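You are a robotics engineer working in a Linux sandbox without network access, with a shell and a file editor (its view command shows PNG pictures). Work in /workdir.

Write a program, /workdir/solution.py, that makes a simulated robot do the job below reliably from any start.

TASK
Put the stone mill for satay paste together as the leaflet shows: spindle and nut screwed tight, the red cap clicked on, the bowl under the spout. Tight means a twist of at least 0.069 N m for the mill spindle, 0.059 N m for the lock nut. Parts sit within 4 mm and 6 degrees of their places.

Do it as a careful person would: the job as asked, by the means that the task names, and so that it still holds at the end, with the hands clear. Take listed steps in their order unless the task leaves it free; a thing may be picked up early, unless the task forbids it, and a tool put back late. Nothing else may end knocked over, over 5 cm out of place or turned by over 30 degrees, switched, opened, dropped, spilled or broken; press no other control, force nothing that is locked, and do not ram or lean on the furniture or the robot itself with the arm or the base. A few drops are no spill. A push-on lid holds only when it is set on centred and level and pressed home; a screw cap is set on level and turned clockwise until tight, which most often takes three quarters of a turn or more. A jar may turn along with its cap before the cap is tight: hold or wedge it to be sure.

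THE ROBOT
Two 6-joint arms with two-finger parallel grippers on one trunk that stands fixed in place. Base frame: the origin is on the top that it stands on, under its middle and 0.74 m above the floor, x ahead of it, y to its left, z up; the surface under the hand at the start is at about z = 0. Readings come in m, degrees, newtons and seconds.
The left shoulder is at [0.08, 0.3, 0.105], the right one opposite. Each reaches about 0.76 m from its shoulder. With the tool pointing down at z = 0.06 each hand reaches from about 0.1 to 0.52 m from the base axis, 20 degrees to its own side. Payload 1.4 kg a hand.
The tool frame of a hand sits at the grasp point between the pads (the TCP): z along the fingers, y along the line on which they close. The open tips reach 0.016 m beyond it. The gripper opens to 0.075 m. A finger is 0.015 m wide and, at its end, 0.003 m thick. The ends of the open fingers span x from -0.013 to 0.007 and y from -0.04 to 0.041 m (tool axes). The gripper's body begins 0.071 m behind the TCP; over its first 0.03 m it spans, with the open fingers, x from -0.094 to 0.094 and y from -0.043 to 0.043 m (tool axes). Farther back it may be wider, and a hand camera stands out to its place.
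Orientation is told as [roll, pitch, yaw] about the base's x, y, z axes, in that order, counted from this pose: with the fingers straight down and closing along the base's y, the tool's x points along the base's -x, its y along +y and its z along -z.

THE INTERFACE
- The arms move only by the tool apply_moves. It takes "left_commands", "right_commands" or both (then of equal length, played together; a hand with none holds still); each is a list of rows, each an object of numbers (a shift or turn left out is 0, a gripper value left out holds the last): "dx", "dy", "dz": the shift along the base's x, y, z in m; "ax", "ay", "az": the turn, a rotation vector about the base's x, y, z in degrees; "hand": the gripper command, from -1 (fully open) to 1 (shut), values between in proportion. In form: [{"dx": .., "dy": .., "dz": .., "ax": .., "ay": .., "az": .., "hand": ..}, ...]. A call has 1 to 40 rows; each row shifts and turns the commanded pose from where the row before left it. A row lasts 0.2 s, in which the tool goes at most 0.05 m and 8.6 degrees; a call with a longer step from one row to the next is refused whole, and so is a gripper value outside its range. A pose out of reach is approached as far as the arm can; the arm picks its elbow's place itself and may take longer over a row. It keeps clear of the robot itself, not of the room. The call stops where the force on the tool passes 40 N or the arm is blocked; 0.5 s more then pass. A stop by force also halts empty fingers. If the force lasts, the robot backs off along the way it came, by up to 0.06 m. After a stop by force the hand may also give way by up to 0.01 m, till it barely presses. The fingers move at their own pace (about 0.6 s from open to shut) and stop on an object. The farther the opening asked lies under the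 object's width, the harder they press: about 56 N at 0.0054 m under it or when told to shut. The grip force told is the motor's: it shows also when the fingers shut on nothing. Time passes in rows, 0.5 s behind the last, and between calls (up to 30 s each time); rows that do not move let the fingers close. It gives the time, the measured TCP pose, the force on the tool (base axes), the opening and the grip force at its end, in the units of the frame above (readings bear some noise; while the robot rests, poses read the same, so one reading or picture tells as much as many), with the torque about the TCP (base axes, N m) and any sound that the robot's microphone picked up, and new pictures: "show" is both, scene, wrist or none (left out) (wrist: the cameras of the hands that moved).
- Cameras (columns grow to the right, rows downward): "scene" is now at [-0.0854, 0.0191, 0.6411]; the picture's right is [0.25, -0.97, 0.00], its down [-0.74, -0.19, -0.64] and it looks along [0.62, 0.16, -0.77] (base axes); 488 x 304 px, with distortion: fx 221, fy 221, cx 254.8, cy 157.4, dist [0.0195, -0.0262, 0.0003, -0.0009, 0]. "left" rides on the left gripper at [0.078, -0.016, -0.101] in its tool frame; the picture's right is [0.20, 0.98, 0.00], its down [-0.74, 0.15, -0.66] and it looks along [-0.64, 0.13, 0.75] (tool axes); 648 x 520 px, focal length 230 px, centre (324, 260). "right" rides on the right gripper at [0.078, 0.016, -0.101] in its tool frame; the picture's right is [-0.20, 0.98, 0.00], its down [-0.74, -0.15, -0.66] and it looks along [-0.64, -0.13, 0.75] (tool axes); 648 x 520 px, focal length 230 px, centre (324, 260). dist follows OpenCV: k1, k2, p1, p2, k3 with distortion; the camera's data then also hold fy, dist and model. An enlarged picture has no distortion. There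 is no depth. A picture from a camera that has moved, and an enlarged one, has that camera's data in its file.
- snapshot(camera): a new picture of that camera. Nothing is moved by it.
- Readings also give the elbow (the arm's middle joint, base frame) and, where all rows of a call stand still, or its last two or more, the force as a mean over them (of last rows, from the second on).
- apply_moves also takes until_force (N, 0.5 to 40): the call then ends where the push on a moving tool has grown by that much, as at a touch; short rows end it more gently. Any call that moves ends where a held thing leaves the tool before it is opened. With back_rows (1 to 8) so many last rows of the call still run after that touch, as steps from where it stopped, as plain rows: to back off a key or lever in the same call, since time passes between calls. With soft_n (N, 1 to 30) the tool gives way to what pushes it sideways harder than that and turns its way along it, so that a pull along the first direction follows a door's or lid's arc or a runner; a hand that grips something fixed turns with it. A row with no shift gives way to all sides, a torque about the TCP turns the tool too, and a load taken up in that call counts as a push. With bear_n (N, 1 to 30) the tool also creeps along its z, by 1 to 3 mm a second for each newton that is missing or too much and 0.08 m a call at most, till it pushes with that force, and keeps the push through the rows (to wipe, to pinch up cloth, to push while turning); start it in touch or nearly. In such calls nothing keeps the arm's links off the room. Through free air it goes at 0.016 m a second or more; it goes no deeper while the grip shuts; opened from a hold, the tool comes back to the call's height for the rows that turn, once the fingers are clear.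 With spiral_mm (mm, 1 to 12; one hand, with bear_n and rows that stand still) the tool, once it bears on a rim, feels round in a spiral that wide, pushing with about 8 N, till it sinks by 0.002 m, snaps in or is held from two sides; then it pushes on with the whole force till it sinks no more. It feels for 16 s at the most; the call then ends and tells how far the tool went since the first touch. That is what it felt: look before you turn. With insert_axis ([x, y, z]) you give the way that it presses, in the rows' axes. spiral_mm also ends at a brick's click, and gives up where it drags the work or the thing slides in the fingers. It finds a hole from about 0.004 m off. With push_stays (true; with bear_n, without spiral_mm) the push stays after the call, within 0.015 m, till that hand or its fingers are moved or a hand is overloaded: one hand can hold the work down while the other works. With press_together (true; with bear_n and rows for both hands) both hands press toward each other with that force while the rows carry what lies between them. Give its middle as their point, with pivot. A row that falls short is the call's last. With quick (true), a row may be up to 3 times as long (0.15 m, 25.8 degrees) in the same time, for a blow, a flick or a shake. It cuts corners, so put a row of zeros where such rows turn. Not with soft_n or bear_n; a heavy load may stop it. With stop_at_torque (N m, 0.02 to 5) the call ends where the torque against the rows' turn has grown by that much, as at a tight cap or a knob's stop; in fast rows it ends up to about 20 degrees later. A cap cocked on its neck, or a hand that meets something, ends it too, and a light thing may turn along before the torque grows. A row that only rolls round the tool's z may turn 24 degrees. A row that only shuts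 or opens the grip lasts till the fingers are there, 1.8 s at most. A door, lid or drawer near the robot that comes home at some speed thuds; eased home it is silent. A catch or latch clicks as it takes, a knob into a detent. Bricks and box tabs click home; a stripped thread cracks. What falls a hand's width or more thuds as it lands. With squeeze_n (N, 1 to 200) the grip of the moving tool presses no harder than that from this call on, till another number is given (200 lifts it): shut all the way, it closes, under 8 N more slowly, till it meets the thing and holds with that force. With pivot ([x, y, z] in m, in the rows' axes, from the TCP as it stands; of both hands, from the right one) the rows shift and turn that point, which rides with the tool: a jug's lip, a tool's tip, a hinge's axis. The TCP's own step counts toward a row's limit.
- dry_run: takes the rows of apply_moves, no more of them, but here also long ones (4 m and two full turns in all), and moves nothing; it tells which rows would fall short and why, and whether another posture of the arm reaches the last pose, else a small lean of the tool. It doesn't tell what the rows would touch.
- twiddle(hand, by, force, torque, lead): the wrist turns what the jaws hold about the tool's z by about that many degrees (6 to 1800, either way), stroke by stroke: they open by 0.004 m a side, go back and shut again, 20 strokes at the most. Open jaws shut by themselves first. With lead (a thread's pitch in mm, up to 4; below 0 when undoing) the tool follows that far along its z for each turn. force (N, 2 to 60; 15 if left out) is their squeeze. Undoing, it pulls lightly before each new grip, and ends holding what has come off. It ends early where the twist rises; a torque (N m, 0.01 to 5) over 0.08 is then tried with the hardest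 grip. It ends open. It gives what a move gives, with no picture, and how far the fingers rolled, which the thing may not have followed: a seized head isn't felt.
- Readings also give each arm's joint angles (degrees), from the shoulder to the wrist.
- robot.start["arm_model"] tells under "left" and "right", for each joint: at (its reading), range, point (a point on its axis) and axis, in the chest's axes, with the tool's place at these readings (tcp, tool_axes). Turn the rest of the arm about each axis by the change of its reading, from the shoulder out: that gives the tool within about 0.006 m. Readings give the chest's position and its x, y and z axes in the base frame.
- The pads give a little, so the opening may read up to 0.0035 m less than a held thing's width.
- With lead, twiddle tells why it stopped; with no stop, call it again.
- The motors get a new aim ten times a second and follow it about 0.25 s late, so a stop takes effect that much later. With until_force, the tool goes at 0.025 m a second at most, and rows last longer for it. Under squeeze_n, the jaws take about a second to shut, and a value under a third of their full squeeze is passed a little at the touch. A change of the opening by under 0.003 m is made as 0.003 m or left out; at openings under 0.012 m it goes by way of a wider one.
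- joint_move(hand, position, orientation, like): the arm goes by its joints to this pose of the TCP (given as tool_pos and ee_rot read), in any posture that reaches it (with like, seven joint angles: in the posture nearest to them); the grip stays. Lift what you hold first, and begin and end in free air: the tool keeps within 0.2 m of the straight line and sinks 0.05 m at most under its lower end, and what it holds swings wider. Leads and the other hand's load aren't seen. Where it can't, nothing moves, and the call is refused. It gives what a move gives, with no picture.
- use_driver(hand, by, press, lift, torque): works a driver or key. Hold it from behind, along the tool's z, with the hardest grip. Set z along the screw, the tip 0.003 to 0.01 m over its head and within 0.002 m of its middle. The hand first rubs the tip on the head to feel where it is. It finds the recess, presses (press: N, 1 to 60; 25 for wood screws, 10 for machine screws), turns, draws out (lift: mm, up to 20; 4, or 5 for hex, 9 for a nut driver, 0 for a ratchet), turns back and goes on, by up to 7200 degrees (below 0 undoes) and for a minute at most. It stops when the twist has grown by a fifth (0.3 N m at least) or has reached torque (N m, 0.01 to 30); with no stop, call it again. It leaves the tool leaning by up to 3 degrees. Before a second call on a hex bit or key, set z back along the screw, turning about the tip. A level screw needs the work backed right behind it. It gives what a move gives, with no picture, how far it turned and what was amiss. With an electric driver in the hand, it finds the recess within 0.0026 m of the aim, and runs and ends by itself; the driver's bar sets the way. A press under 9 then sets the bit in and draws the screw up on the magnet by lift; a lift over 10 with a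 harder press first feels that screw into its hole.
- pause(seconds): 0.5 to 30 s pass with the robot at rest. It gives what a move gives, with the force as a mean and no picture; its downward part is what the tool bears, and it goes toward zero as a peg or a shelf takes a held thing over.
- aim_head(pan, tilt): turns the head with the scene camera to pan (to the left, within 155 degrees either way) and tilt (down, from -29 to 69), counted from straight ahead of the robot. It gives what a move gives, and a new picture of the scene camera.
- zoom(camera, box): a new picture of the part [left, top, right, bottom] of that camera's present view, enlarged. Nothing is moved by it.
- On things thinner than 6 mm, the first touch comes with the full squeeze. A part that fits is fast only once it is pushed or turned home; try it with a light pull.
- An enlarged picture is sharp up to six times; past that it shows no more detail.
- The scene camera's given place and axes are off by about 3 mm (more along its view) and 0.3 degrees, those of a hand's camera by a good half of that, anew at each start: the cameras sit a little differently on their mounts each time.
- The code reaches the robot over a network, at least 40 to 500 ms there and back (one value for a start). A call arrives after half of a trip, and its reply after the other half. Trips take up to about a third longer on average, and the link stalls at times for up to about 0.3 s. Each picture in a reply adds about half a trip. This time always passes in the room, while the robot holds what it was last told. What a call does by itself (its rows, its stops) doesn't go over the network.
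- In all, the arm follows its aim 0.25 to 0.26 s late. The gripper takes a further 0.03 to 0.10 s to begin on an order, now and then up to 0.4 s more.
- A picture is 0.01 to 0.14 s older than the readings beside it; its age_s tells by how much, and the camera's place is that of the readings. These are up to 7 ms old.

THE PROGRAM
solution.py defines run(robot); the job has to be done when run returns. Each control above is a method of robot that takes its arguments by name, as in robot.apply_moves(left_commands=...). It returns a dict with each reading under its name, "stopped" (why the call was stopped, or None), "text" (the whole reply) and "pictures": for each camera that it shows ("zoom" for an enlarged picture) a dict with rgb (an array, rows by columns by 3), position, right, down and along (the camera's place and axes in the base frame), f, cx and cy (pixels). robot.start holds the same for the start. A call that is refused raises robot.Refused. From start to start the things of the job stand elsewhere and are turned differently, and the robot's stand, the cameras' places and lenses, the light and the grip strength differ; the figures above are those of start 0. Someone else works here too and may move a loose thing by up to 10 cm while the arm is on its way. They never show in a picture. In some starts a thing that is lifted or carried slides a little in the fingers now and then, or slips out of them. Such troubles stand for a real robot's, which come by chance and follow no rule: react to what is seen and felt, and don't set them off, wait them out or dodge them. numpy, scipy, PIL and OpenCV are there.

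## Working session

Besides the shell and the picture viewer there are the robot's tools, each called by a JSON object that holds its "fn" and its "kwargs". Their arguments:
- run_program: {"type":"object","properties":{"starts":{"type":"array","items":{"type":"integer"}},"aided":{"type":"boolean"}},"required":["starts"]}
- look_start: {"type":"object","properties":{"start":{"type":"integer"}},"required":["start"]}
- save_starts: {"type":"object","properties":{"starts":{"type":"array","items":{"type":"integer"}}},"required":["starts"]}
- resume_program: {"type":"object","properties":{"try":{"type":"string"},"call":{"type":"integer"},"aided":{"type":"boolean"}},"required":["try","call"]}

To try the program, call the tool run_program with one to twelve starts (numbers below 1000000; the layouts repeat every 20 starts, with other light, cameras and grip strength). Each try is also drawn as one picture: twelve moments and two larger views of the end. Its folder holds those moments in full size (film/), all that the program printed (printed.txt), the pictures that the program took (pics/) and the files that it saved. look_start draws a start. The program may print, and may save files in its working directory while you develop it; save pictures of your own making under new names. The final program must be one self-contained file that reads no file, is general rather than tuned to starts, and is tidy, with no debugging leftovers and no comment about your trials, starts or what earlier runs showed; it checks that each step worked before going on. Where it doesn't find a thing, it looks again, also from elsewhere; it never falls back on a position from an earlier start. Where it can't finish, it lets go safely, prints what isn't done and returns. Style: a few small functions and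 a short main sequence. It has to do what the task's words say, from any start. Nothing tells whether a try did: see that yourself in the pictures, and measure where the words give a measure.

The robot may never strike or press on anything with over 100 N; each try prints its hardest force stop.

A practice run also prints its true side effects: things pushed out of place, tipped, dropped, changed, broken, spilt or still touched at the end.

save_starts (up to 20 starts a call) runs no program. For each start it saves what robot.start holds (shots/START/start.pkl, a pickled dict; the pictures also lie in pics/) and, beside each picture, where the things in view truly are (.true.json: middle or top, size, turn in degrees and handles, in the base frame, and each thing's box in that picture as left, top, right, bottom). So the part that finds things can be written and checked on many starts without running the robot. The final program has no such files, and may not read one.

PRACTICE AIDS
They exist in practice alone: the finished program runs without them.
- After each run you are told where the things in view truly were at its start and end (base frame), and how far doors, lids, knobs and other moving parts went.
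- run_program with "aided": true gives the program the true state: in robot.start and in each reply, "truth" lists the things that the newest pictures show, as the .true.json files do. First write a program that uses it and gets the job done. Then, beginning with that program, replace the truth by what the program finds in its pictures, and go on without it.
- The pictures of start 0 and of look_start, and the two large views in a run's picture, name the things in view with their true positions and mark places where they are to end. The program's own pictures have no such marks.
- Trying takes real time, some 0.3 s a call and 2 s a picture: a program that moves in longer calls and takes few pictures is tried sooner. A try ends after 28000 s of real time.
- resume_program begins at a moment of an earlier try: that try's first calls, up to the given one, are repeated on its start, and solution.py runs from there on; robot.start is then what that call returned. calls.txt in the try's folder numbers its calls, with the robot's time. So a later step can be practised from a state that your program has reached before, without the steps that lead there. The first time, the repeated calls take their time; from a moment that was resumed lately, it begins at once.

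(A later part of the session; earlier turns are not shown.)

```bash
cd /workdir && cat src/5_shop.py src/7_find.py src/8_main.py
```

```text
# ---------------------------------------------------------------- the workplace

TABLE = np.mgrid[0.04:0.69:0.02, -0.64:0.65:0.02, 0:1].reshape(3, -1).T


class Shop:
    """The robot and all that stands around it."""

    def __init__(self, robot):
        self.robot, self.belief, self.random = robot, Belief(), np.random.default_rng(0)
        self.arms = [Arm(self, name) for name in ("left", "right")]
        self.lenses = robot.start["pictures"]
        self.neck = self.belief.fix(Body(), None, camera_pose(self.lenses["scene"]), np.zeros(6))
        self.head = self.belief.fix(Body("scene"), self.neck, self.neck.pose(), (3, 3, 4, 0.3, 0.3, 0.3))
        self.mill, self.board = Body("mill", MILL), Body("board", BOARD)
        self.parts = kit(self.mill)
        self.spindle, _, self.stone, self.crank, self.peg, _, self.nut, self.grip, self.cap, self.hopper, self.bowl = self.parts

    def known(self):
        return [thing for thing in (self.mill, self.board, *self.parts) if thing.placed]

    def due(self, part):
        """Whether all that comes before a part is fitted."""
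        return all(map(Part.fitted, self.parts[:self.parts.index(part)]))

    def room(self, points, part=None):
        """How far points lie from all that a part could rest on. The spindle goes into the rack on the board."""
        room = points[..., 2]
        for thing in (self.board, self.mill, *filter(Part.fitted, self.parts)):
            blocks = thing.shape.blocks[:1 if part is self.spindle and thing is self.board else None]
            room = np.minimum(room, distances(put(inv(thing.pose()), points), blocks).min(0))
        return room

    def in_reach(self, places):
        """Whether places are within the part of the table that lies between the robot and the leaflet."""
        x, y, _ = put(inv(self.board.pose()), places).T
        return (y < np.where(np.abs(x) < 0.3, 0.2, 0.27)) & (np.abs(places[..., :2] - (0.36, 0)) < (0.33, 0.65)).all(-1)

    def ground(self):
        """Spots on all the surfaces within reach."""
        spots = np.concatenate([TABLE + (0, 0, z) for z in np.arange(0.002, 0.2, 0.008)])
        return spots[(self.room(spots) > 0) & (self.room(spots - (0, 0, 0.008)) <= 0) & self.in_reach(spots)]

    def turn_head(self, pan):
        picture = self.robot.aim_head(pan=pan, tilt=55)["pictures"]["scene"]
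        self.neck.local = camera_pose(picture)
        return View(picture, self.head)

    def panorama(self):
        """A sharp view of the whole table."""
        size = self.lenses["scene"]["rgb"].shape[1::-1]
        boxes = [size * np.array([(u, v), (u + 0.24, v + 0.24)]) for v in (0.23, 0.46, 0.69) for u in (0.035, 0.265, 0.495, 0.725)]
        tiles = [self.robot.zoom(camera="scene", box=box.ravel().astype(int).tolist())["pictures"]["zoom"] for box in boxes]
        return View(mosaic(self.robot.snapshot(camera="scene")["pictures"]["scene"], tiles), self.head)

    def picture(self, camera, points=None):
        """A new view; with points, enlarged on them."""
        if points is None:
            return View(self.robot.snapshot(camera=camera.name)["pictures"][camera.name], camera)
        lens = self.lenses[camera.name]
        size, local = np.array(lens["rgb"].shape[1::-1]), put(inv(camera.pose()), points)
        pixels = (local[:, :2] / local[:, 2:].clip(0.01) * lens["f"] + (lens["cx"], lens["cy"])).clip(0, size)
        box = (size * np.clip(1.2 * (np.ptp(pixels, axis=0) / size).max(), 0.2 if camera is self.head else 0.33, 0.8)).astype(int)
        corner = ((pixels.min(0) + pixels.max(0) - box) / 2).clip(0, size - box).astype(int)
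        return View(self.robot.zoom(camera=camera.name, box=np.r_[corner, corner + box].tolist())["pictures"]["zoom"], camera)

    def screens(self, view, body):
        """The triangles of all that may hide a body."""
        others = [(thing.shape, thing.pose()) for thing in self.known() if thing is not body]
        others += [(join(CARRIAGE, fingers(arm.opening, 0.5 if view.camera is arm.camera else 3)), arm.hand.pose())
                   for arm in self.arms if arm.hand is not body]
        others += [(LIMB, arm.parent.pose() @ frame) for arm in self.arms for frame in links(arm.q + arm.offsets)[1:3]]
        return [put(T, shape.triangles) for shape, T in others if view.shows(view.pixels(T, shape.points[::9])).any()]

    def measure(self, view, body, least=0.38):
        """Whether a body shows about where it is thought to be; if so, the belief is corrected."""
        return self.belief.measure(view, body, self.screens(view, body), least) >= least

    def clearances(self, arm, centres, radii, ignore=()):
        """How far sets of balls on an arm keep from each block of the surroundings, with the blocks as the first axis."""
        y = -arm.side * 0.3
        robot = np.array([(-0.07, -0.07, 0, 0.07, 0.07, 0.7, 0.07), (-0.01, -0.37, 0, 0.13, -0.23, 0.15, 0.07), (-0.01, 0.23, 0, 0.13, 0.37, 0.15, 0.07),
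                          (-0.1, y - 0.07, 0, 0.15, y + 0.07, 0.5, 0), (0.1, y - 0.1, 0.27, 0.42, y + 0.1, 0.55, 0), (-2, -2, -1, 2, 2, 0, 0)])
        solids = [(np.eye(4), robot)]
        if self.board.placed:
            solids += [(self.board.pose() @ pose((0, 0.195, 0), about(0, -35 * DEG)), np.array([(-0.35, 0, 0, 0.35, 0.2, 0.4, 0)])),
                       (self.board.pose(), np.array([(-1, -1, 0, -0.6, 1, 1, 0)]))]
        solids += [(thing.pose(), thing.shape.blocks) for thing in self.known() if thing is not arm.held and thing not in ignore]
        gaps = []
        for T, blocks in solids:
            local = put(inv(T), centres).astype("f4")
            near = (distances(local, [np.r_[blocks[:, :3].min(0), blocks[:, 3:6].max(0), 0]])[0] - radii < 0.04)
            apart = np.full((len(blocks), *near.shape), 0.04, "f4")
            apart[:, near] = distances(local[near], blocks) - np.broadcast_to(radii, near.shape)[near]
            gaps.append(apart.min(-1))
        return np.concatenate(gaps)

    def shade(self, centres, radii, points):
        """For sets of balls, the share of the points that they hide from the head."""
        offsets = centres[..., None, :] - points
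        along = (offsets * unit(self.head.pose()[:3, 3] - points)).sum(-1).clip(0)
        return ((offsets ** 2).sum(-1) - along ** 2 < (radii[:, None] + 2 * MM) ** 2).any(-2).mean(-1)

    def awkwardness(self, arm, hands, opening, lift, ignore=(), watched=()):
        """A cost for each pose of the hand, the way down to it and the cameras' lines of sight: infinite where it cannot be."""
        _, distinct, same = np.unique(np.round(hands.reshape(-1, 16) * 2000 + 0.123), axis=0, return_index=True, return_inverse=True)
        poses = hands.reshape(-1, 4, 4)[distinct]
        q = arm.solve(backed(poses, np.c_[[0, lift]]))
        cost = arm.strain(q).max(0) + np.where(np.abs(poses[:, 2, 1]) < 0.6, 20 * poses[:, 2, 1] ** 2, np.inf)
        free = np.isfinite(cost)
        if free.any():
            centres, radii = arm.balls(q[:, free], opening)
            gaps = self.clearances(arm, centres, radii, ignore).min(1)
            cost[free] += np.where(gaps.min(0) > -0.3 * MM, 2 * ((1 - gaps / 0.012).clip(0) ** 2).sum(0), np.inf)
            sight = np.linspace(put(raised(poses[free], 0.3 * lift), arm.camera.local[:3, 3]), put(poses[free], PINCH), 21, axis=1)[:, 2:16]
            cost[free] += 2 * (1 - self.clearances(arm, sight, np.zeros(14), ignore).min(0) / 0.008).clip(0, 1)
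            if len(watched):
                cost[free] += 3 * ((self.shade(centres[0], radii, watched) - 0.4) / 0.35).clip(0, 1) ** 2
        return cost[same.ravel()].reshape(hands.shape[:-2])


# ---------------------------------------------------------------- finding things

Match = namedtuple("Match", "weight score pose")
NO_MATCH, TILTS = Match(-np.inf, 0.0, None), (0, 18, 45, 72, 92, 180)


def orientations(tilts, step, keyed):
    """Orientations at these tilts, about a step apart; a keyed thing's differ in their spin as well."""
    return np.concatenate([about(2, np.arange(0, 360, step / (keyed or abs(np.sin(tilt * DEG)) + 1e-3)) * DEG) @ about(0, tilt * DEG) for tilt in tilts])


def stretches(view, T, pixels):
    """For points on an outline, the share that each has in its stretch of 3 mm."""
    _, same, counts = np.unique(pixels * np.linalg.norm(view.eye(T)) / view.f // (3 * MM), axis=0, return_inverse=True, return_counts=True)
    return 1 / counts[same.ravel()]


def weigh(T, shares, score):
    """The weight of a match: how well it agrees, over what length, and less for a thing that does not stand upright."""
    return (score - 0.05 * (T[2, 2] < 0.99) - 0.05 * (T[2, 2] < -0.5)) * shares.sum()


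def near(spots, place, reach):
    return np.linalg.norm(spots[:, :2] - place[:2], axis=1) < reach


def scan(view, thing, turns, spots):
    """Poses of a thing in these orientations, resting about these spots, at which it meets many edges: the best first."""
    shape, eye, stride, height = thing.shape, view.camera.pose()[:3, 3], 1 + int(view.f > 500), np.median(spots[:, 2])
    half, centre = int(0.07 * view.f / stride), middle(shape)
    maps = view.edge_maps(stride + 1)[:, ::stride, ::stride]
    maps = np.array([np.pad(np.where(view.open[::stride, ::stride], m - 0.5 * cv2.blur(m, (15, 15)), 0.35), 2 * half) for m in maps])
    tints = np.pad(view.logs[::stride, ::stride] @ TINT, ((2 * half,) * 2, (2 * half,) * 2, (0, 0)))
    hope = maps.max(0) > 0.36
    if thing.name in TINTS:
        hope &= cv2.erode(off_colour(view, thing, cv2.blur(tints, (3, 3))), np.ones((7, 7))) < 0.08

    def placed(pixel, turn):
        ray, level = view.ray(pixel), height - ((shape.points - centre) @ turn[2]).min()
        return pose(eye + ray * (level - eye[2]) / min(ray[2], -0.01) - turn @ centre, turn)

    def mean(layers, pixels):
        origins = ((pixels / stride).round().astype(int) + half).clip(0, view.size // stride + 2 * half)
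        return sum(layer[v:v + 2 * half, u:u + 2 * half] for layer, (u, v) in zip(layers, origins)) / len(origins)

    def best_in(cell, turn):
        T = placed(cell * stride, turn)
        index = contour(shape, view.eye(T))
        pixels, normals, _ = view.trace(shape, T, index[::1 + len(index) // 90])
        votes = mean([maps[d] for d in directions(normals)], pixels)
        if thing.name in TINTS:
            votes -= off_colour(view, thing, mean(repeat(tints), view.pixels(T, skin(shape, view.eye(T), count=16))))
        v, u = np.unravel_index(votes.argmax(), votes.shape)
        return weigh(T, stretches(view, T, view.pixels(T, shape.points[index])), votes.max() - 0.25), placed((cell + (u, v) - half) * stride, turn)

    found = []
    for u, v in np.mgrid[half:maps.shape[2] - 3 * half:2 * half, half:maps.shape[1] - 3 * half:2 * half].reshape(2, -1).T:
        if hope[v + half:v + 3 * half, u + half:u + 3 * half].sum() > 10 and near(spots, put(placed((u * stride, v * stride), turns[0]), centre), 0.08).any():
            best = [pair for pair in (best_in(np.array((u, v)), turn) for turn in turns) if near(spots, put(pair[1], centre), 0.03).any()]
            found += best[:1] + sorted(best[1:], key=first)[-3:]
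    return [T for _, T in sorted(found, key=first, reverse=True)]


def supported(shop, view, part, T):
    """The pose, if there is one, at which a part is in its seat or lies on something, and looks as it does at pose T."""
    ray = unit(put(T, middle(part.shape)) - view.camera.pose()[:3, 3])
    poses = pose(np.arange(50, -60, -1.5)[:, None] * MM * ray) @ T
    misses = part.seat.miss(poses)
    if shop.due(part) and misses.min() < 3 * MM:
        return [poses[misses.argmin()]]
    points = put(poses, part.shape.points[::1 + len(part.shape.points) // 40])
    k = np.argmax(shop.room(points, part).min(1) > -1 * MM)
    taken = any(np.linalg.norm(other.middle() - put(poses[k], middle(part.shape))) < 16 * MM for other in shop.parts if other.placed and other is not part)
    return [poses[k]] if k and not taken and shop.in_reach(points[k, points[0, :, 2].argmin()]) else []


def judge(view, part, T, screens):
    """Fit a part to a view from a pose, and see how well it agrees: in its outline, in the worst direction too, and in colour."""
    tilt = 0.5 if T[2, 2] > 0.999 and not part.keyed else 8
    root = adjoint(pose(middle(part.shape))) * (5, 5, 4, tilt, tilt, 8) * UNITS
    slack = max(1.5, 0.7 * MM * view.f / np.linalg.norm(view.eye(T)))
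    for reaches in ((8, 5.5, 4, 2.7), (3.3, 2, 1.3)):
        T = fit(view, part.shape, T, T, root @ root.T, screens, np.multiply(reaches, slack)).pose
    index = view.outline(part.shape, T, screens)
    if len(index) < 12:
        return NO_MATCH
    pixels, normals, _ = view.trace(part.shape, T, index)
    offset, clear = view.edges_near(pixels, normals, 1.3 * slack)
    shares, agreement = stretches(view, T, pixels), clear * np.exp(-(offset / slack) ** 2)
    worst = np.linalg.eigvals(np.linalg.solve(normals.T * shares @ normals + 0.2 * np.eye(2), normals.T * shares * agreement @ normals)).real.min()
    score = (np.average(agreement, weights=shares) + worst) / 2 - stain(view, part, T, screens)
    return Match(weigh(T, shares, score - 0.3), score, T)


def likeliest(shop, view, part, starts):
    """The best match of a part from these poses."""
    screens = shop.screens(view, part)
    matches = [judge(view, part, T, screens) for start in starts for T in supported(shop, view, part, start)]
    return max(matches, key=first, default=NO_MATCH)


def twins(part, T):
    """A pose, and the others about the same middle that a part could be mistaken for."""
    turns = T[:3, :3] @ about(2 if part.keyed else 0, (0, np.pi))
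    turns = turns if part.keyed else np.r_[turns, orientations(TILTS, 25, False)]
    shifts = pose(np.outer((-12, -8, -4, 4, 8, 12), (0, 0, MM)))
    return np.r_[pose(put(T, middle(part.shape)), turns) @ pose(-middle(part.shape)), T @ shifts, [part.pose()]]


def adopt(shop, view, part, T):
    """Settle how a part lies that shows at about this pose. If it matches well, take it into the belief."""
    match = likeliest(shop, view, part, twins(part, T))
    say('MATCH', view.camera.name, part.name, '%.2f %.0f' % (match.score, match.weight))
    if match.score < 0.5 or match.weight < 8:
        return False
    tilt = 4 if match.pose[2, 2] > 0.99 else 12
    host = part.seat.host if shop.due(part) and part.seat.miss(match.pose) < 3 * MM else None
    T = by_holes(shop, view, match.pose, 0) if part is shop.stone else match.pose
    shop.belief.fix(part, host, T, (*[2 if host else 12] * 2, 7, tilt, tilt, 12), pose(put(T, middle(part.shape))))
    shop.measure(view, part)
    view.wipe(part.shape, part.pose(), shop.screens(view, part))
    say('FOUND', part.name, '%.2f %.0f' % (match.score, match.weight), put(part.pose(), middle(part.shape)) / MM, 'tilt %.0f' % (np.arccos(part.pose()[2, 2]) / DEG), host and 'in seat')
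    return True


def spot(shop, view, part, spots):
    """The best match of a part about these spots, or in its seat."""
    turns = orientations((0, 105, -105), 10, True) if part is shop.crank else orientations(TILTS[:1 if part.keyed else None], 20, False)
    levels = spots[:, 2] // 0.06
    starts = [T for level in set(levels) for T in scan(view, part, turns, spots[levels == level])[:8 if level else 50]]
    if shop.due(part) and near(spots, part.seat.pose()[:3, 3], 0.05).any():
        starts += [T @ pose(turn=turn) for T in part.seat.way_in(3 if part.keyed else 16) for turn in about(2, SPINS[::1 if part.keyed else 99])]
    return likeliest(shop, view, part, starts + [part.pose()])


def discover(shop, view, parts):
    """Search a view for these parts, and take the clearest matches first."""
    spots = shop.ground()
    for match, part in sorted(((spot(shop, view, part, spots), part) for part in parts), key=lambda pair: -pair[0].score):
        if match.score > 0.4:
            adopt(shop, view, part, match.pose)


def clean(shop, view):
    """Make a view ready for a search: wipe the edges of all that is known."""
    for thing in shop.known():
        view.wipe(thing.shape, thing.pose(), shop.screens(view, thing))
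    return view


def find_mill(shop):
    """See that the mill is about where it was, or else turn the head till it shows."""
    def there():
        return track(shop, shop.picture(shop.head, corners(shop.mill)), shop.mill, (8, 8, 0, 0, 0, 5))

    if shop.mill.placed and there():
        return
    doubt = np.diag((10, 10, 0.3, 0.05, 0.05, 5) * UNITS) ** 2
    for pan in (0, 25, -25):
        view = shop.turn_head(pan)
        starts = scan(view, shop.mill, orientations([0], 6, True), TABLE + (0, 0, BOARD_TOP))[:30]
        for best in sorted((fit(view, MILL, T, T, doubt) for T in starts), key=lambda f: -f.score)[:2]:
            shop.belief.fix(shop.mill, None, best.pose, (6, 6, 0.3, 0.05, 0.05, 3))
            say('MILL', '%.2f' % best.score, best.pose[:3, 3] / MM)
            if there():
                return
    raise Trouble("the mill is nowhere to be seen")


def survey(shop):
    """Look over the whole table with the head, and find the mill, its board and all loose parts afresh."""
    loose = [part for part in shop.parts if not part.fitted()]
    for part in loose:
        part.forget()
    find_mill(shop)
    view = shop.panorama()
    if not shop.board.placed:
        shop.belief.fix(shop.board, None, shop.mill.pose() @ pose((0.04, -0.04, -MILL_TOP)), (15, 15, 0.3, 0.05, 0.05, 3))
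    if not shop.measure(view, shop.board):
        shop.board.forget()
        raise Trouble("the board is not under the mill")
    shop.measure(view, shop.mill)
    balance(shop, view)
    discover(shop, clean(shop, view), loose)
    return view


def lookout(shop, part, spots):
    """Bring a hand's camera to where it sees most of these spots, from another side than the head. Tell which it sees."""
    heading, lean, back = shop.random.uniform((-np.pi, -35 * DEG, 0.11), (np.pi, 35 * DEG, 0.15), (400, 3)).T
    spots, choices = spots + (0, 0, 0.008), [(0, None, None, np.zeros(len(spots), bool))]
    hands = pose(shop.random.choice(spots, len(back)), aim(heading, lean)) @ pose(np.outer(back, (0, 0, -1)))
    screens = np.concatenate([put(thing.pose(), thing.shape.triangles) for thing in shop.known() if thing is not part])
    for arm in shop.arms:
        cost = shop.awkwardness(arm, hands, WIDEST, 0.01)
        for k in np.flatnonzero(cost < 0.8)[:40]:
            camera = hands[k] @ arm.camera.local
            rays = spots - camera[:3, 3]
            seen = (unit(rays) @ camera[:3, 2] > 0.72) & (np.linalg.norm(rays, axis=1) < 0.33) & (unit(rays)[:, 2] < -0.5)
            seen[seen] = ~hidden(spots[seen], camera[:3, 3], np.r_[screens, put(hands[k], join(CARRIAGE, fingers(arm.opening, 4)).triangles)])
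            parallax = np.linalg.norm(np.cross(unit(rays), unit(spots - shop.head.pose()[:3, 3])), axis=1)
            choices.append(((0.7 + parallax.clip(0, 0.7))[seen].sum() * (1 - 0.3 * cost[k]), arm, hands[k], seen))
    _, arm, hand, seen = max(choices, key=first)
    if arm:
        arm.travel(hand)
    return arm, seen


def search(shop, part, spots, looks):
    """Look over these spots with the hands' cameras till a part shows."""
    while looks and len(spots):
        arm, seen = lookout(shop, part, spots)
        part.forget()
        if not arm:
            break
        view = bearings(shop, arm)
        balance(shop, view)
        match = spot(shop, clean(shop, view), part, spots[seen])
        say('LOOK', part.name, arm.name, seen.sum(), len(seen), '%.2f %.0f' % (match.score, match.weight))
        if match.score > 0.35:
            adopt(shop, clean(shop, shop.picture(arm.camera, put(match.pose, part.shape.points))), part, match.pose)
        arm.travel(arm.rest)
        if part.placed:
            shop.measure(shop.picture(shop.head, corners(part)), part)
            truth(shop, part)
            return True
        spots, looks = spots[~seen], looks - 1
    return False


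def locate(shop, part):
    """See from close by how a part lies: where it was, where the head sees its like, where the head cannot see, or anywhere."""
    def confirmed():
        return part.placed and search(shop, part, spots[near(spots, part.middle(), 0.035)], 1)

    spots = shop.ground()
    if confirmed():
        return
    view = survey(shop)
    for _ in range(3):
        if confirmed():
            return
        discover(shop, view, [part])
    part.forget()
    blind = hidden(spots + (0, 0, 0.008), shop.head.pose()[:3, 3], np.concatenate(shop.screens(view, part)))
    if not (search(shop, part, spots[blind], 5) or search(shop, part, spots, 12)):
        raise Trouble("it is nowhere to be seen")


# ---------------------------------------------------------------- the job

def prepare(shop):
    survey(shop)
    for arm in shop.arms:
        calibrate(shop, arm)


def astray(shop, part):
    """Whether a part is not home in its seat. The bowl can also lie beside it, or aslant."""
    shift, turn = np.linalg.norm(gap(part.seat.pose(part.seat.spin(part)), part.pose()).reshape(2, 3), axis=1)
    return shift > 3.2 * MM or turn > 4 * DEG if part is shop.bowl else part.seat.out(part) > 4.5 * MM


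def install(shop, part):
    """Do one step of the leaflet, or what is left of it."""
    if not part.fitted():
        locate(shop, part)
    loose = part.seat.out(part) > part.seat.home if part.screwed else astray(shop, part) or part is shop.cap
    if not part.fitted() or loose and not part.fast:
        carry(shop, part)
    if part.screwed and not part.fast:
        tighten(shop, part)
    if part is shop.cap and not part.fast:
        raise Trouble("it has not clicked on")
    if part.keyed:
        align(shop, part, part, (3 if part is shop.stone else 7) * DEG)
    if shop.cap.fast:
        align(shop, shop.crank, shop.grip, 1.5 * DEG)
    if astray(shop, part):
        raise Trouble("it does not sit in its place")


def recheck(shop, part):
    """See that a part is still in its seat, and put it back if it is not."""
    if part.fitted() and not inspect(shop, shop.head, part):
        part.forget()
    install(shop, part)


def clear_hands(shop):
    """Put down what a hand still holds, and bring both hands to rest."""
    for arm in shop.arms:
        part = arm.held
        if part and "snap" in arm.heard:
            part.fast = shop.belief.fix(part, part.seat.host, part.seat.pose(), np.ones(6)).placed
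        elif part:
            if holds(arm, part):
                put_back(shop, arm, part)
            part.forget()
        if arm.pinching or np.linalg.norm(gap(arm.hand.pose(), arm.rest)[:3]) > 0.05:
            arm.lift_off(0.05)
            arm.travel(arm.rest)


def review(shop, part):
    """After trouble, see where the mill is and how its stone and crank are turned, and trust nothing about the part."""
    find_mill(shop)
    stir(shop, 5)
    inspect(shop, shop.head, shop.mill)
    if not part.fast:
        part.forget()


def persist(shop, step, *part, tries=8):
    """Do a step; after any trouble, clear the hands, look again and go on from there."""
    for attempt in range(tries):
        try:
            clear_hands(shop)
            if attempt and part:
                review(shop, *part)
            step(shop, *part)
            return True
        except (Trouble, shop.robot.Refused, ValueError) as trouble:
            tell(*(p.name + ":" for p in part), trouble)
            if not isinstance(trouble, Trouble): say(traceback.format_exc()[-900:])
    return False


def let_go(shop):
    """Give up safely: what a hand holds is put back or, failing that, lowered till it touches."""
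    if not persist(shop, clear_hands, tries=2):
        for arm in shop.arms:
            if arm.held:
                arm.lower(raised(arm.hand.pose(), -0.3))
            arm.lift_off(0.08)


def run(robot):
    shop = Shop(robot)
    steps = [(prepare,), *[(install, part) for part in shop.parts], *[(recheck, part) for part in (shop.peg, shop.hopper, shop.bowl)]]
    for step in steps:
        if not persist(shop, *step):
            let_go(shop)
            print("Not done:", ", ".join(part.name for part in shop.parts if part in step or not part.fitted()))
            return
    print("The mill is put together.")
```

```bash
cd /workdir && cat src/1_geometry.py src/2_vision.py; cat build.sh from.sh sm.sh; cat dev/t7.py dev/t4.py; cat dev/off.py
```

```text
"""Puts the stone mill together as its leaflet shows.

Things are found by laying the edges of their models on the pictures. A Kalman filter keeps their
poses together with the errors of the arms and cameras, so that each look also calibrates the arm.
Lengths are in metres and angles in radians, but models and spreads are in millimetres and degrees.
"""
from collections import namedtuple
from itertools import accumulate, repeat
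from operator import itemgetter

import cv2
import numpy as np
from scipy.spatial.transform import Rotation

MM, DEG = 0.001, np.pi / 180
UNITS = np.repeat([MM, DEG], 3)
first = itemgetter(0)


class Trouble(Exception):
    """A step did not go as planned."""


# ---------------------------------------------------------------- poses

def unit(v):
    return v / (np.linalg.norm(v, axis=-1, keepdims=True) + 1e-12)


def about(axis, angles):
    """Rotation matrices about the x, y or z axis."""
    angles = np.asarray(angles, float)
    return Rotation.from_rotvec(angles.reshape(-1, 1) * np.eye(3)[axis]).as_matrix().reshape(*angles.shape, 3, 3)


def pose(place=(0, 0, 0), turn=np.eye(3)):
    """4 x 4 poses from places and rotation matrices."""
    T = np.tile(np.eye(4), (*np.broadcast_shapes(np.shape(place)[:-1], turn.shape[:-2]), 1, 1))
    T[..., :3, :3], T[..., :3, 3] = turn, place
    return T


def inv(T):
    return np.linalg.inv(T)


def raised(T, height):
    return pose(np.multiply.outer(height, (0, 0, 1))) @ T


def backed(T, height):
    """Poses of a hand drawn back upward, along the faces of its fingers."""
    return pose(np.asarray(height)[..., None] * ((0, 0, 1) - T[..., :3, 1] * T[..., 2:3, 1])) @ T


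def put(T, points):
    """Points, as rows, carried by one pose or by each of several."""
    turned = np.asarray(points) @ np.swapaxes(T[..., :3, :3], -1, -2)
    return turned + (T[..., :3, 3] if np.ndim(points) == 1 else T[..., None, :3, 3])


def gap(A, B):
    """The shift and turn, in A's axes, that lead from pose A to pose B."""
    T = inv(A) @ B
    return np.r_[T[:3, 3], Rotation.from_matrix(T[:3, :3]).as_rotvec()]


def moved(T, step):
    return T @ pose(step[..., :3], Rotation.from_rotvec(step[..., 3:]).as_matrix())


def adjoint(T):
    """The matrix that carries a small shift and turn from T's frame to the frame that T is given in."""
    R = T[:3, :3]
    return np.block([[R, np.cross(T[:3, 3], R.T).T], [0 * R, R]])


# ---------------------------------------------------------------- shapes

Shape = namedtuple("Shape", "points tangents left right triangles blocks")


def loft(rings, step, blocks=()):
    """The surface through a stack of closed outlines: points on its edges, with the faces on both sides."""
    a, d = rings[:-1] * MM, rings[1:] * MM
    b, c = np.roll(a, -1, 1), np.roll(d, -1, 1)
    faces = unit(np.cross(d - b, c - a))
    edges = np.concatenate([np.stack(e, -2).reshape(-1, 4, 3) for e in
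                            ((a[1:], b[1:], faces[:-1], faces[1:]), (a, d, np.roll(faces, 1, 1), faces))])
    edges = edges[(edges[:, 2] * edges[:, 3]).sum(1) < 0.99999]
    count = np.ceil(np.linalg.norm(edges[:, 1] - edges[:, 0], axis=1) / (step * MM)).astype(int)
    share = np.concatenate([(np.arange(n) + 0.5) / n for n in count])[:, None]
    start, end, left, right = np.repeat(edges, count, 0).transpose(1, 0, 2)
    coarse = rings[:, ::max(1, rings.shape[1] // 24)] * MM
    a, d = coarse[:-1], coarse[1:]
    b, c = np.roll(a, -1, 1), np.roll(d, -1, 1)
    triangles = np.concatenate([np.stack(t, -2).reshape(-1, 3, 3) for t in ((a, c, b), (a, d, c))])
    return Shape(start + share * (end - start), unit(end - start), left, right, triangles, np.reshape(blocks, (-1, 7)) * MM)


def lathe(profile, x=0.0, step=2.0, sides=48):
    """A turned solid from (radius, height) pairs, listed from the top outward and down."""
    angle = np.arange(sides) * 2 * np.pi / sides
    rings = np.array([np.c_[x + r * np.cos(angle), r * np.sin(angle), z + 0 * angle] for r, z in profile])
    walls = [(max(r, s), low, high) for (r, high), (s, low) in zip(profile, profile[1:]) if high > low + 1.3]
    return loft(rings, step, [(x - r, -r, low, x + r, r, high, r) for r, low, high in walls])


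def slab(x0, x1, y0, y1, z0, z1, corner=0.0, step=4.0):
    """A box with rounded upright edges."""
    arc = np.linspace(0, np.pi / 2, 6 if corner else 1) + np.c_[0:4] * np.pi / 2
    centres = np.array([(x1, y1), (x0, y1), (x0, y0), (x1, y0)]) + corner * np.array([(-1, -1), (1, -1), (1, 1), (-1, 1)])
    outline = (centres[:, None] + corner * np.stack([np.cos(arc), np.sin(arc)], -1)).reshape(-1, 2)
    middle = 0 * outline + outline.mean(0)
    rings = np.array([np.c_[o, np.full(len(o), z)] for o, z in ((middle, z1), (outline, z1), (outline, z0), (middle, z0))])
    return loft(rings, step, (x0, y0, z0, x1, y1, z1, corner))


def hole(radius, z, x=0.0):
    return lathe([(radius, z - 0.4), (radius, z), (radius + 0.4, z)], x, sides=24)


def join(*shapes):
    return Shape(*map(np.concatenate, zip(*shapes)))


def middle(shape):
    return (shape.points.min(0) + shape.points.max(0)) / 2


def hidden(points, eye, triangles):
    """Which points lie behind one of the triangles, seen from the eye."""
    corners = triangles - eye
    corners = corners[np.linalg.det(corners) < -1e-13]
    rays = points - eye
    rays = rays - 1.2 * MM * unit(rays)
    u, v, w = inv(corners).astype("f4").transpose(2, 0, 1) @ rays.T.astype("f4")
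    return ((u > 0) & (v > 0) & (w > 0) & (u + v + w > 1)).any(0)


def contour(shape, eye, screens=()):
    """Indices of the edge points that show from the eye: outlines and sharp creases."""
    rays = eye - shape.points
    left, right = (rays * shape.left).sum(1) > 0, (rays * shape.right).sum(1) > 0
    sharp = (shape.left * shape.right).sum(1) < 0.6
    index = np.flatnonzero((left != right) | (left & sharp))
    return index[~hidden(shape.points[index], eye, np.concatenate([shape.triangles, *screens]))]


def skin(shape, eye, screens=(), count=30):
    """Points spread over the side of a shape that shows from the eye."""
    area = (-np.linalg.det(shape.triangles - eye)).clip(0).cumsum()
    points = shape.triangles[np.searchsorted(area, (np.arange(count) + 0.5) / count * area[-1])].mean(1)
    return points[~hidden(points, eye, np.concatenate([shape.triangles, *screens]))]


def distances(points, blocks):
    """How far each point lies outside each block (below 0: inside), with the blocks as the first axis."""
    result = []
    for block in blocks:
        x, y, z = np.moveaxis(np.abs(points - (block[:3] + block[3:6]) / 2) - (block[3:6] - block[:3]) / 2, -1, 0)
        x, y = x + block[6], y + block[6]
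        side = np.hypot(x.clip(0), y.clip(0)) + np.maximum(x, y).clip(None, 0) - block[6]
        result.append(np.hypot(side.clip(0), z.clip(0)) + np.maximum(side, z).clip(None, 0))
    return np.array(result)


# ---------------------------------------------------------------- edges in pictures

TINT = np.array([[1 / 3, 1, 0], [1 / 3, -1, -1], [1 / 3, 0, 1]], "f4")


class View:
    """A picture without distortion, with its camera and its colour gradients."""

    def __init__(self, picture, camera):
        self.rgb, self.camera, self.f = picture["rgb"], camera, picture["f"]
        self.centre = np.array([picture["cx"], picture["cy"]]) - 0.5
        self.size, self.open = np.array(self.rgb.shape[1::-1]), np.ones(self.rgb.shape[:2], "u1")
        self.logs = cv2.GaussianBlur(np.log(self.rgb.astype("f4") + 15), (0, 0), 1.1)
        self.slopes = [cv2.Sobel(self.logs, -1, *d, scale=1 / 8) for d in ((1, 0), (0, 1))]
        self.noise = max(0.006, 2.5 * float(np.median(np.linalg.norm(self.slopes[0], axis=2))))

    def pixels(self, T, points):
        local = put(inv(self.camera.pose()) @ T, points)
        return local[..., :2] / np.maximum(local[..., 2:], 1e-3) * self.f + self.centre

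    def shows(self, pixels, margin=3):
        return ((pixels > margin) & (pixels < self.size - margin)).all(-1)

    def eye(self, T):
        return put(inv(T), self.camera.pose()[:3, 3])

    def ray(self, pixel):
        return self.camera.pose()[:3, :3] @ unit(np.r_[pixel - self.centre, self.f])

    def tints(self, T, points):
        """The brightness, redness and blueness at those of the points that the picture shows."""
        pixels = self.pixels(T, points)
        u, v = pixels[self.shows(pixels)].round().astype(int).T
        return self.logs[v, u] @ TINT

    def wipe(self, shape, T, screens=()):
        """Leave the edges that a shape accounts for out of all further searches."""
        index = self.outline(shape, T, screens)
        for way in np.arange(-5, 5.1, 0.5) * MM if len(index) else ():
            pixels, normals, _ = self.trace(shape._replace(points=shape.points + way * shape.tangents), T, index)
            offset, clear = self.edges_near(pixels, normals, 2)
            for pixel in (pixels + offset[:, None] * normals)[clear > 0.3].round().astype(int).tolist():
                cv2.circle(self.open, pixel, 2, 0, -1)

    def outline(self, shape, T, screens=()):
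        """Indices of the edge points that the picture shows of a shape at pose T."""
        index = contour(shape, self.eye(T), [put(inv(T), s) for s in screens])
        pixels = self.pixels(T, shape.points[index])
        u, v = pixels.round().clip(0, self.size - 1).astype(int).T
        return index[self.shows(pixels) & (self.open[v, u] > 0)]

    def trace(self, shape, T, index):
        """Pixels and normals of these edge points, and how a shift and turn of the shape moves them."""
        points = shape.points[index]
        pixels = self.pixels(T, points)
        normals = unit(self.pixels(T, points + 1e-4 * shape.tangents[index]) - pixels)[:, ::-1] * (1, -1)
        pull = np.stack([((self.pixels(T, points + 1e-5 * e) - pixels) * normals).sum(1) for e in np.eye(3)], 1) * 1e5
        return pixels, normals, np.c_[pull, np.cross(points, pull)]

    def edges_near(self, pixels, normals, reach):
        """For each pixel, the offset of the likeliest edge along its normal, and how clear that edge is."""
        offsets = np.arange(-int(reach) - 1, int(reach) + 2)
        line = (pixels[:, None] + offsets[:, None] * normals[:, None]).astype("f4")
        gx, gy = (cv2.remap(s, line, None, cv2.INTER_LINEAR) for s in self.slopes)
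        nx, ny = normals.T[..., None, None]
        steep = (np.linalg.norm(gx * nx + gy * ny, axis=-1) - 0.7 * np.linalg.norm(gx * ny - gy * nx, axis=-1)).clip(0)
        before, here, after = steep[:, :-2], steep[:, 1:-1], steep[:, 2:]
        clear = (here >= before) * (here > after) * here ** 2 / (here ** 2 + self.noise ** 2)
        best = np.argmax(clear * here ** 0.3 * np.exp(-(offsets[1:-1] / reach) ** 2), 1)
        before, here, after, clear = (a[np.arange(len(best)), best] for a in (before, here, after, clear))
        return offsets[best + 1] + np.clip((after - before) / (4 * here - 2 * before - 2 * after + 1e-9), -0.5, 0.5), clear

    def edge_maps(self, slack):
        """For eight directions, how clearly an edge of that direction lies within slack pixels."""
        gx, gy = self.slopes
        xx, xy, yy = (gx * gx).sum(2), (gx * gy).sum(2), (gy * gy).sum(2)
        maps = []
        for c, s in about(2, np.arange(8) * np.pi / 8)[:, :2, 0].astype("f4"):
            along = np.abs(c * c * xx + 2 * c * s * xy + s * s * yy)
            steep = (np.sqrt(along) - 1.5 * np.sqrt(np.abs(xx + yy - along))).clip(0) ** 2
            clear = cv2.dilate(self.open * steep / (steep + self.noise ** 2), np.ones((2 * slack + 1,) * 2))
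            maps.append(cv2.blur(clear, (slack + 1 | 1,) * 2))
        return np.array(maps)


Fit = namedtuple("Fit", "pose score information count")


def fit(view, shape, T, prior, doubt, screens=(), reaches=(8, 6, 4, 3, 2)):
    """Move a shape from pose T till its edges lie on the picture's, held to the prior pose by its covariance."""
    stiffness = inv(doubt)
    for turn, reach in enumerate(reaches):
        if turn % 2 == 0:
            index = view.outline(shape, T, screens)
        if len(index) < 8:
            return Fit(prior, 0.0, 0 * doubt, 0)
        pixels, normals, slope = view.trace(shape, T, index)
        offset, clear = view.edges_near(pixels, normals, reach)
        step = np.zeros(6)
        for width in (1.0, 0.5, 0.3, 0.3):
            weight = clear / (1 + ((offset - slope @ step) / max(width * reach, 0.7)) ** 2) ** 2
            weighted = slope.T * weight * min(1, 60 / len(index)) / max(1, reach / 3) ** 2
            step = np.linalg.solve(weighted @ slope + stiffness, weighted @ offset + stiffness @ gap(T, prior))
        T = moved(T, step)
    return Fit(T, np.mean(clear * np.exp(-((offset - slope @ step) / 1.5) ** 2)), weighted @ slope, len(index))


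def directions(normals):
    return np.round(np.arctan2(normals[..., 1], normals[..., 0]) * 8 / np.pi).astype(int) % 8


def guesses(view, shape, T, doubt, index, reach, count=5):
    """The poses, among those that the doubt allows, at which the shape meets most edges."""
    index, slack = index[::1 + len(index) // 150], 2 + reach // 25
    steps = np.r_[[np.zeros(6)], np.random.default_rng(0).multivariate_normal(np.zeros(6), doubt, 300)]
    poses = moved(T, steps[np.argsort(((steps @ inv(doubt)) * steps).sum(1))])
    pixels = view.pixels(poses, shape.points[index])
    shifts = pixels.mean(1) - pixels[0].mean(0)
    pixels -= shifts[:, None]
    margin = 2 * reach + 1
    maps = np.pad(view.edge_maps(slack), ((0, 0), (margin, margin), (margin, margin)), constant_values=0.1)
    camera = view.camera.pose()
    scale = put(inv(camera) @ T, shape.points[index])[:, 2].mean() / view.f
    found, tried = [], np.zeros(len(poses), bool)
    for _ in range(25):
        k = np.argmin(tried)
        tried |= np.linalg.norm(pixels - pixels[k], axis=2).mean(1) < slack
        origins = (pixels[k].round().astype(int) + margin - reach).clip(0, view.size + margin - 1)
        votes = sum(maps[d, v:v + margin, u:u + margin] for d, (u, v) in zip(directions(view.trace(shape, poses[k], index)[1]), origins))
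        for v, u in np.argwhere((votes == cv2.dilate(votes, np.ones((9, 9)))) & (votes > 0.7 * votes.max())):
            found.append((votes[v, u], camera[:3, :2] @ ((u - reach, v - reach) - shifts[k]) * scale, k))
        if tried.all():
            break
    return [pose(shift) @ poses[k] for _, shift, k in sorted(found, key=lambda f: -f[0])[:count]]


def mosaic(whole, tiles):
    """One sharp picture from enlarged parts of a picture, each brought to its exposure."""
    f = tiles[0]["f"]
    boxes = np.array([(np.outer((0, 1), tile["rgb"].shape[1::-1]) - (tile["cx"], tile["cy"])) * f / tile["f"] for tile in tiles])
    centre, size = -boxes[:, 0].min(0), np.ptp(boxes, axis=(0, 1)).astype(int)

    def spread(picture):
        scale = f / picture["f"]
        warp = np.c_[scale * np.eye(2), centre - scale * np.array((picture["cx"], picture["cy"])) + (scale - 1) / 2]
        return cv2.warpAffine(picture["rgb"].astype("f4"), warp, size, borderValue=[np.nan] * 3)

    rgb = np.nan_to_num(spread(whole))
    for tile in map(spread, tiles):
        inside = np.isfinite(tile[..., 0])
        rgb[inside] = tile[inside] * rgb[inside].mean(0) / tile[inside].mean(0)
    return {"rgb": rgb.clip(0, 255).astype("u1"), "f": f, "cx": centre[0], "cy": centre[1]}


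def camera_pose(picture):
    axes = np.column_stack([picture[k] for k in ("right", "down", "along")])
    return pose(picture["position"], Rotation.from_matrix(axes).as_matrix())


# ---------------------------------------------------------------- what is known, and how well

class Body:
    """Something with a pose on its parent, and perhaps a shape."""

    def __init__(self, name="", shape=None):
        self.name, self.shape, self.parent, self.local, self.placed = name, shape, None, np.eye(4), False

    def pose(self):
        return self.parent.pose() @ self.local if self.parent else self.local

    def forget(self):
        self.parent, self.local, self.placed = None, self.pose(), False

    def screws(self):
        """How its six unknowns move it, in the room's frame."""
        return adjoint(self.pose())

    def nudge(self, step):
        self.local = moved(self.local, step)


class Belief:
    """A Kalman filter over a tree of bodies, with six unknowns for each."""

    def __init__(self):
        self.cells, self.doubt = {}, np.zeros((0, 0))

    def fix(self, body, parent, T, spread, frame=None):
        """Forget what is known of a body, and put it on a parent at pose T."""
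        if body not in self.cells:
            self.cells[body] = slice(len(self.doubt), len(self.doubt) + 6)
            self.doubt = np.pad(self.doubt, (0, 6))
        body.parent, body.local, body.placed = parent, inv(parent.pose()) @ T if parent else T, True
        self.doubt[self.cells[body]] = self.doubt[:, self.cells[body]] = 0
        self.loosen(body, spread, frame)
        return body

    def loosen(self, body, spread, frame=None):
        """Allow that a body has moved by the spread, along and about the axes of the frame or its own."""
        root = (np.eye(6) if frame is None else adjoint(inv(body.pose()) @ frame)) * spread * UNITS
        self.doubt[self.cells[body], self.cells[body]] += root @ root.T

    def between(self, body, other):
        """How the unknowns move a body against another, in its own frame."""
        slope, into = np.zeros((6, len(self.doubt))), adjoint(inv(body.pose()))
        for link, sign in ((body, 1), (other, -1)):
            while link:
                slope[:, self.cells[link]] += sign * into @ link.screws()
                link = link.parent
        return slope

    def measure(self, view, body, screens=(), least=0.45):
        """Look for a body where it is thought to be. Learn from it if it is there; return how well it fits."""
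        T, slope = body.pose(), self.between(body, view.camera)
        index = view.outline(body.shape, T, screens)
        if len(index) < 12:
            return 0.0
        depth = np.r_[view.eye(T), 0, 0, 0] * 0.1 * MM / np.ptp(body.shape.points[index], axis=0).max()
        doubt = slope @ self.doubt @ slope.T + np.diag((0.1 * UNITS) ** 2) + np.outer(depth, depth)
        pull = view.trace(body.shape, T, index)[2]
        reach = int(4 + 4 * np.sqrt(np.percentile(((pull @ doubt) * pull).sum(1), 80)))
        starts = [T] + (guesses(view, body.shape, T, doubt, index, min(reach, 120)) if reach > 7 else [])
        reaches = np.geomspace(np.clip(reach / 3, 5, 12), 2, 7)
        fits = [fit(view, body.shape, start, T, doubt, screens, reaches) for start in starts]
        surprises = [gap(T, f.pose) @ np.linalg.solve(doubt, gap(T, f.pose)) for f in fits]
        best, surprise = max(zip(fits, surprises), key=lambda pair: pair[0].score - 0.004 * pair[1])
        score = best.score - 0.004 * max(0, surprise - 20)
        if score >= least:
            gain = self.doubt @ slope.T @ inv(doubt)
            self.doubt -= gain @ (doubt - inv(inv(doubt) + best.information)) @ gain.T
            self.doubt = (self.doubt + self.doubt.T) / 2
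            steps = gain @ gap(T, best.pose)
            for other, cells in self.cells.items():
                other.nudge(steps[cells])
        return score


#!/bin/sh
cat src/[1-9]_*.py > solution.py
[ -n "$1" ] && cat dev/hooks.py "$1" >> solution.py
python3 -m py_compile solution.py && wc -l solution.py
#!/bin/sh
# from.sh RUN PART : build a trial that goes on from a saved part
sed "s/RUN/$1/; s/FROM/$2/g" dev/t4.py > /tmp/t.py && ./build.sh /tmp/t.py && grep "SAVED p$2 " runs/$1/log.txt
#!/bin/sh
# sm.sh RUN [FROM TO]: events
awk -v a=${2:-0} -v b=${3:-99999} '$1>=a && $1<=b' /workdir/runs/$1/log.txt | grep "PLAN\|STUCK\|SWING\|TIGHTEN\|heard\|^[0-9]* [0-9]*s [a-z ]*: \|LOOK\|MATCH [lr]\|left the tool\|blocked\|DONE" | sed 's/\([0-9]\.[0-9][0-9]\)[0-9]*/\1/g; s/  */ /g; s/ [0-9]*s / /; s/ mv .*\(heard\|stopped\)/ \1/; s/\[[^]]*\] seat//; s/; the comm.*//' | cut -c1-100 | tr '\n' ';'; echo
_install = install
def install(shop, part):
    if time.process_time() > 1300: raise SystemError('out of dev time')
    if not part.fitted() and not hasattr(part, 'saved'): part.saved = 1; save(shop, 'p%d' % shop.parts.index(part))
    _install(shop, part)
persist.__kwdefaults__['tries'] = 5
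def trial(robot): final_run(robot); tell('END', robot.clock, robot.n, 'cpu %.0f' % time.process_time())
_install = install
def install(shop, part):
    if not part.fitted() and not hasattr(part, 'saved'): part.saved = 1; save(shop, 'p%d' % shop.parts.index(part))
    _install(shop, part)
def trial(robot):
    shop, = load(robot, '/workdir/runs/RUN/state_pFROM.pkl')
    for step in [(install, p) for p in shop.parts[FROM:]] + [(recheck, p) for p in (shop.peg, *shop.parts[-2:])]:
        if not persist(shop, *step, tries=5): return tell('GAVE UP', step[1].name)
    tell('DONE', robot.clock, robot.n)
from d2 import *
exec(open('/workdir/dev/hooks.py').read().split('def run(')[0].replace('Belief.measure = measure_logged',''))
import time
def say(*a): pass
class Still:
    def __init__(s,start): s.start=start
def truth_shop(s):
    """a shop with the parts of layout s at their true places (tilts ignored)"""
    start=pickle.load(open(f'/workdir/shots/{s}/start.pkl','rb')); shop=Shop(Still(start)); t=survey_data(s)[1]; Z=about(2,-90*DEG)
    shop.belief.fix(shop.mill,None,pose(np.array(t['stone mill base']['centre'])+[0,.045,.045],Z),np.ones(6))
    shop.belief.fix(shop.board,None,pose((*t['stone mill board']['centre'][:2],0),Z),np.ones(6))
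    for p in shop.parts:
        x=t.get(NAMES.get(p.name,p.name))
        if x: shop.belief.fix(p,None,pose((*x['centre'][:2],x['centre'][2]-p.height/2),about(2,x['yaw']*DEG))@pose((-.045*(p.name=='crank arm'),0,0)),np.ones(6))
    return shop,t
def seated(shop,p): shop.belief.fix(p,p.seat.host,p.seat.pose(),np.ones(6))
def tape(run):
    f=open(f'/workdir/runs/{run}/tape.pkl','rb'); s=pickle.load(f); L=[]
    while 1:
        try: L.append(pickle.load(f))
        except EOFError: return s,L
def observations(run):
    s,L=tape(run); f=open(f'/workdir/runs/{run}/obs.pkl','rb'); O=[]
    while 1:
        try: n,name,sc,T,scr,C=pickle.load(f)
        except EOFError: return O
        p=list(L[n-1][2]['pictures'].values())[0]; O.append(dict(n=n,name=name,score=sc,T=C@T,screens=[put(C,x) for x in scr],pic=p,C=C,cam=L[n-1][1].get('camera')))
def OV(o): return View(o['pic'],fixed(o['C']))
def state(run,tag):
    return load(Still(None),f'/workdir/runs/{run}/state_{tag}.pkl')[0]
def at(run,n):
    """the shop just before call n+1 of a run, by replaying its tape with its own program"""
    import os,re
    run=run.replace('_','_start') if 'start' not in run else run; path=f'/workdir/data/state_at_{run}_{n}.pkl'
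    if not os.path.exists(path):
        class Stop(BaseException): pass
        G={'__name__':'sol'}; cwd=os.getcwd(); os.chdir('/tmp'); exec(compile(open(f'/workdir/runs/{run}/solution.py').read(),'sol','exec'),G)
        k,n0=[(int(m[1]),int(m[2])) for m in re.finditer(r'SAVED p(\d+) call (\d+)',open(f'/workdir/runs/{run}/log.txt').read()) if int(m[2])<=n][-1]
        f=open(f'/workdir/runs/{run}/tape.pkl','rb'); start=pickle.load(f)
        class R:
            Refused=KeyError; n=0; truth={}; clock=0; log=open('/dev/null','w'); obs=open('/dev/null','wb')
            def nxt(s):
                if s.n>=n: raise Stop
                s.n+=1; return pickle.load(f)[2]
            def __getattr__(s,k): return lambda **kw: s.nxt()
        r=R(); r.start=start; G['DEV']['robot']=r; G['Belief'].measure=G['_measure']; G['tell']=G['say']
        shop,=G['load'](r,f'/workdir/runs/{run}/state_p{k}.pkl'); G['DEV']['n0']=0
        while r.n<n0: r.nxt()
        try:
            for p in shop.parts[k:]: G['persist'](shop,G['_install'],p)
            for p in (shop.peg,*shop.parts[-2:]): G['persist'](shop,G['recheck'],p)
        except Stop: pass
        os.chdir('/workdir/data'); G['save'](shop,f'at_{run}_{n}'); os.chdir(cwd)
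    return load(Still(None),path)[0]
```

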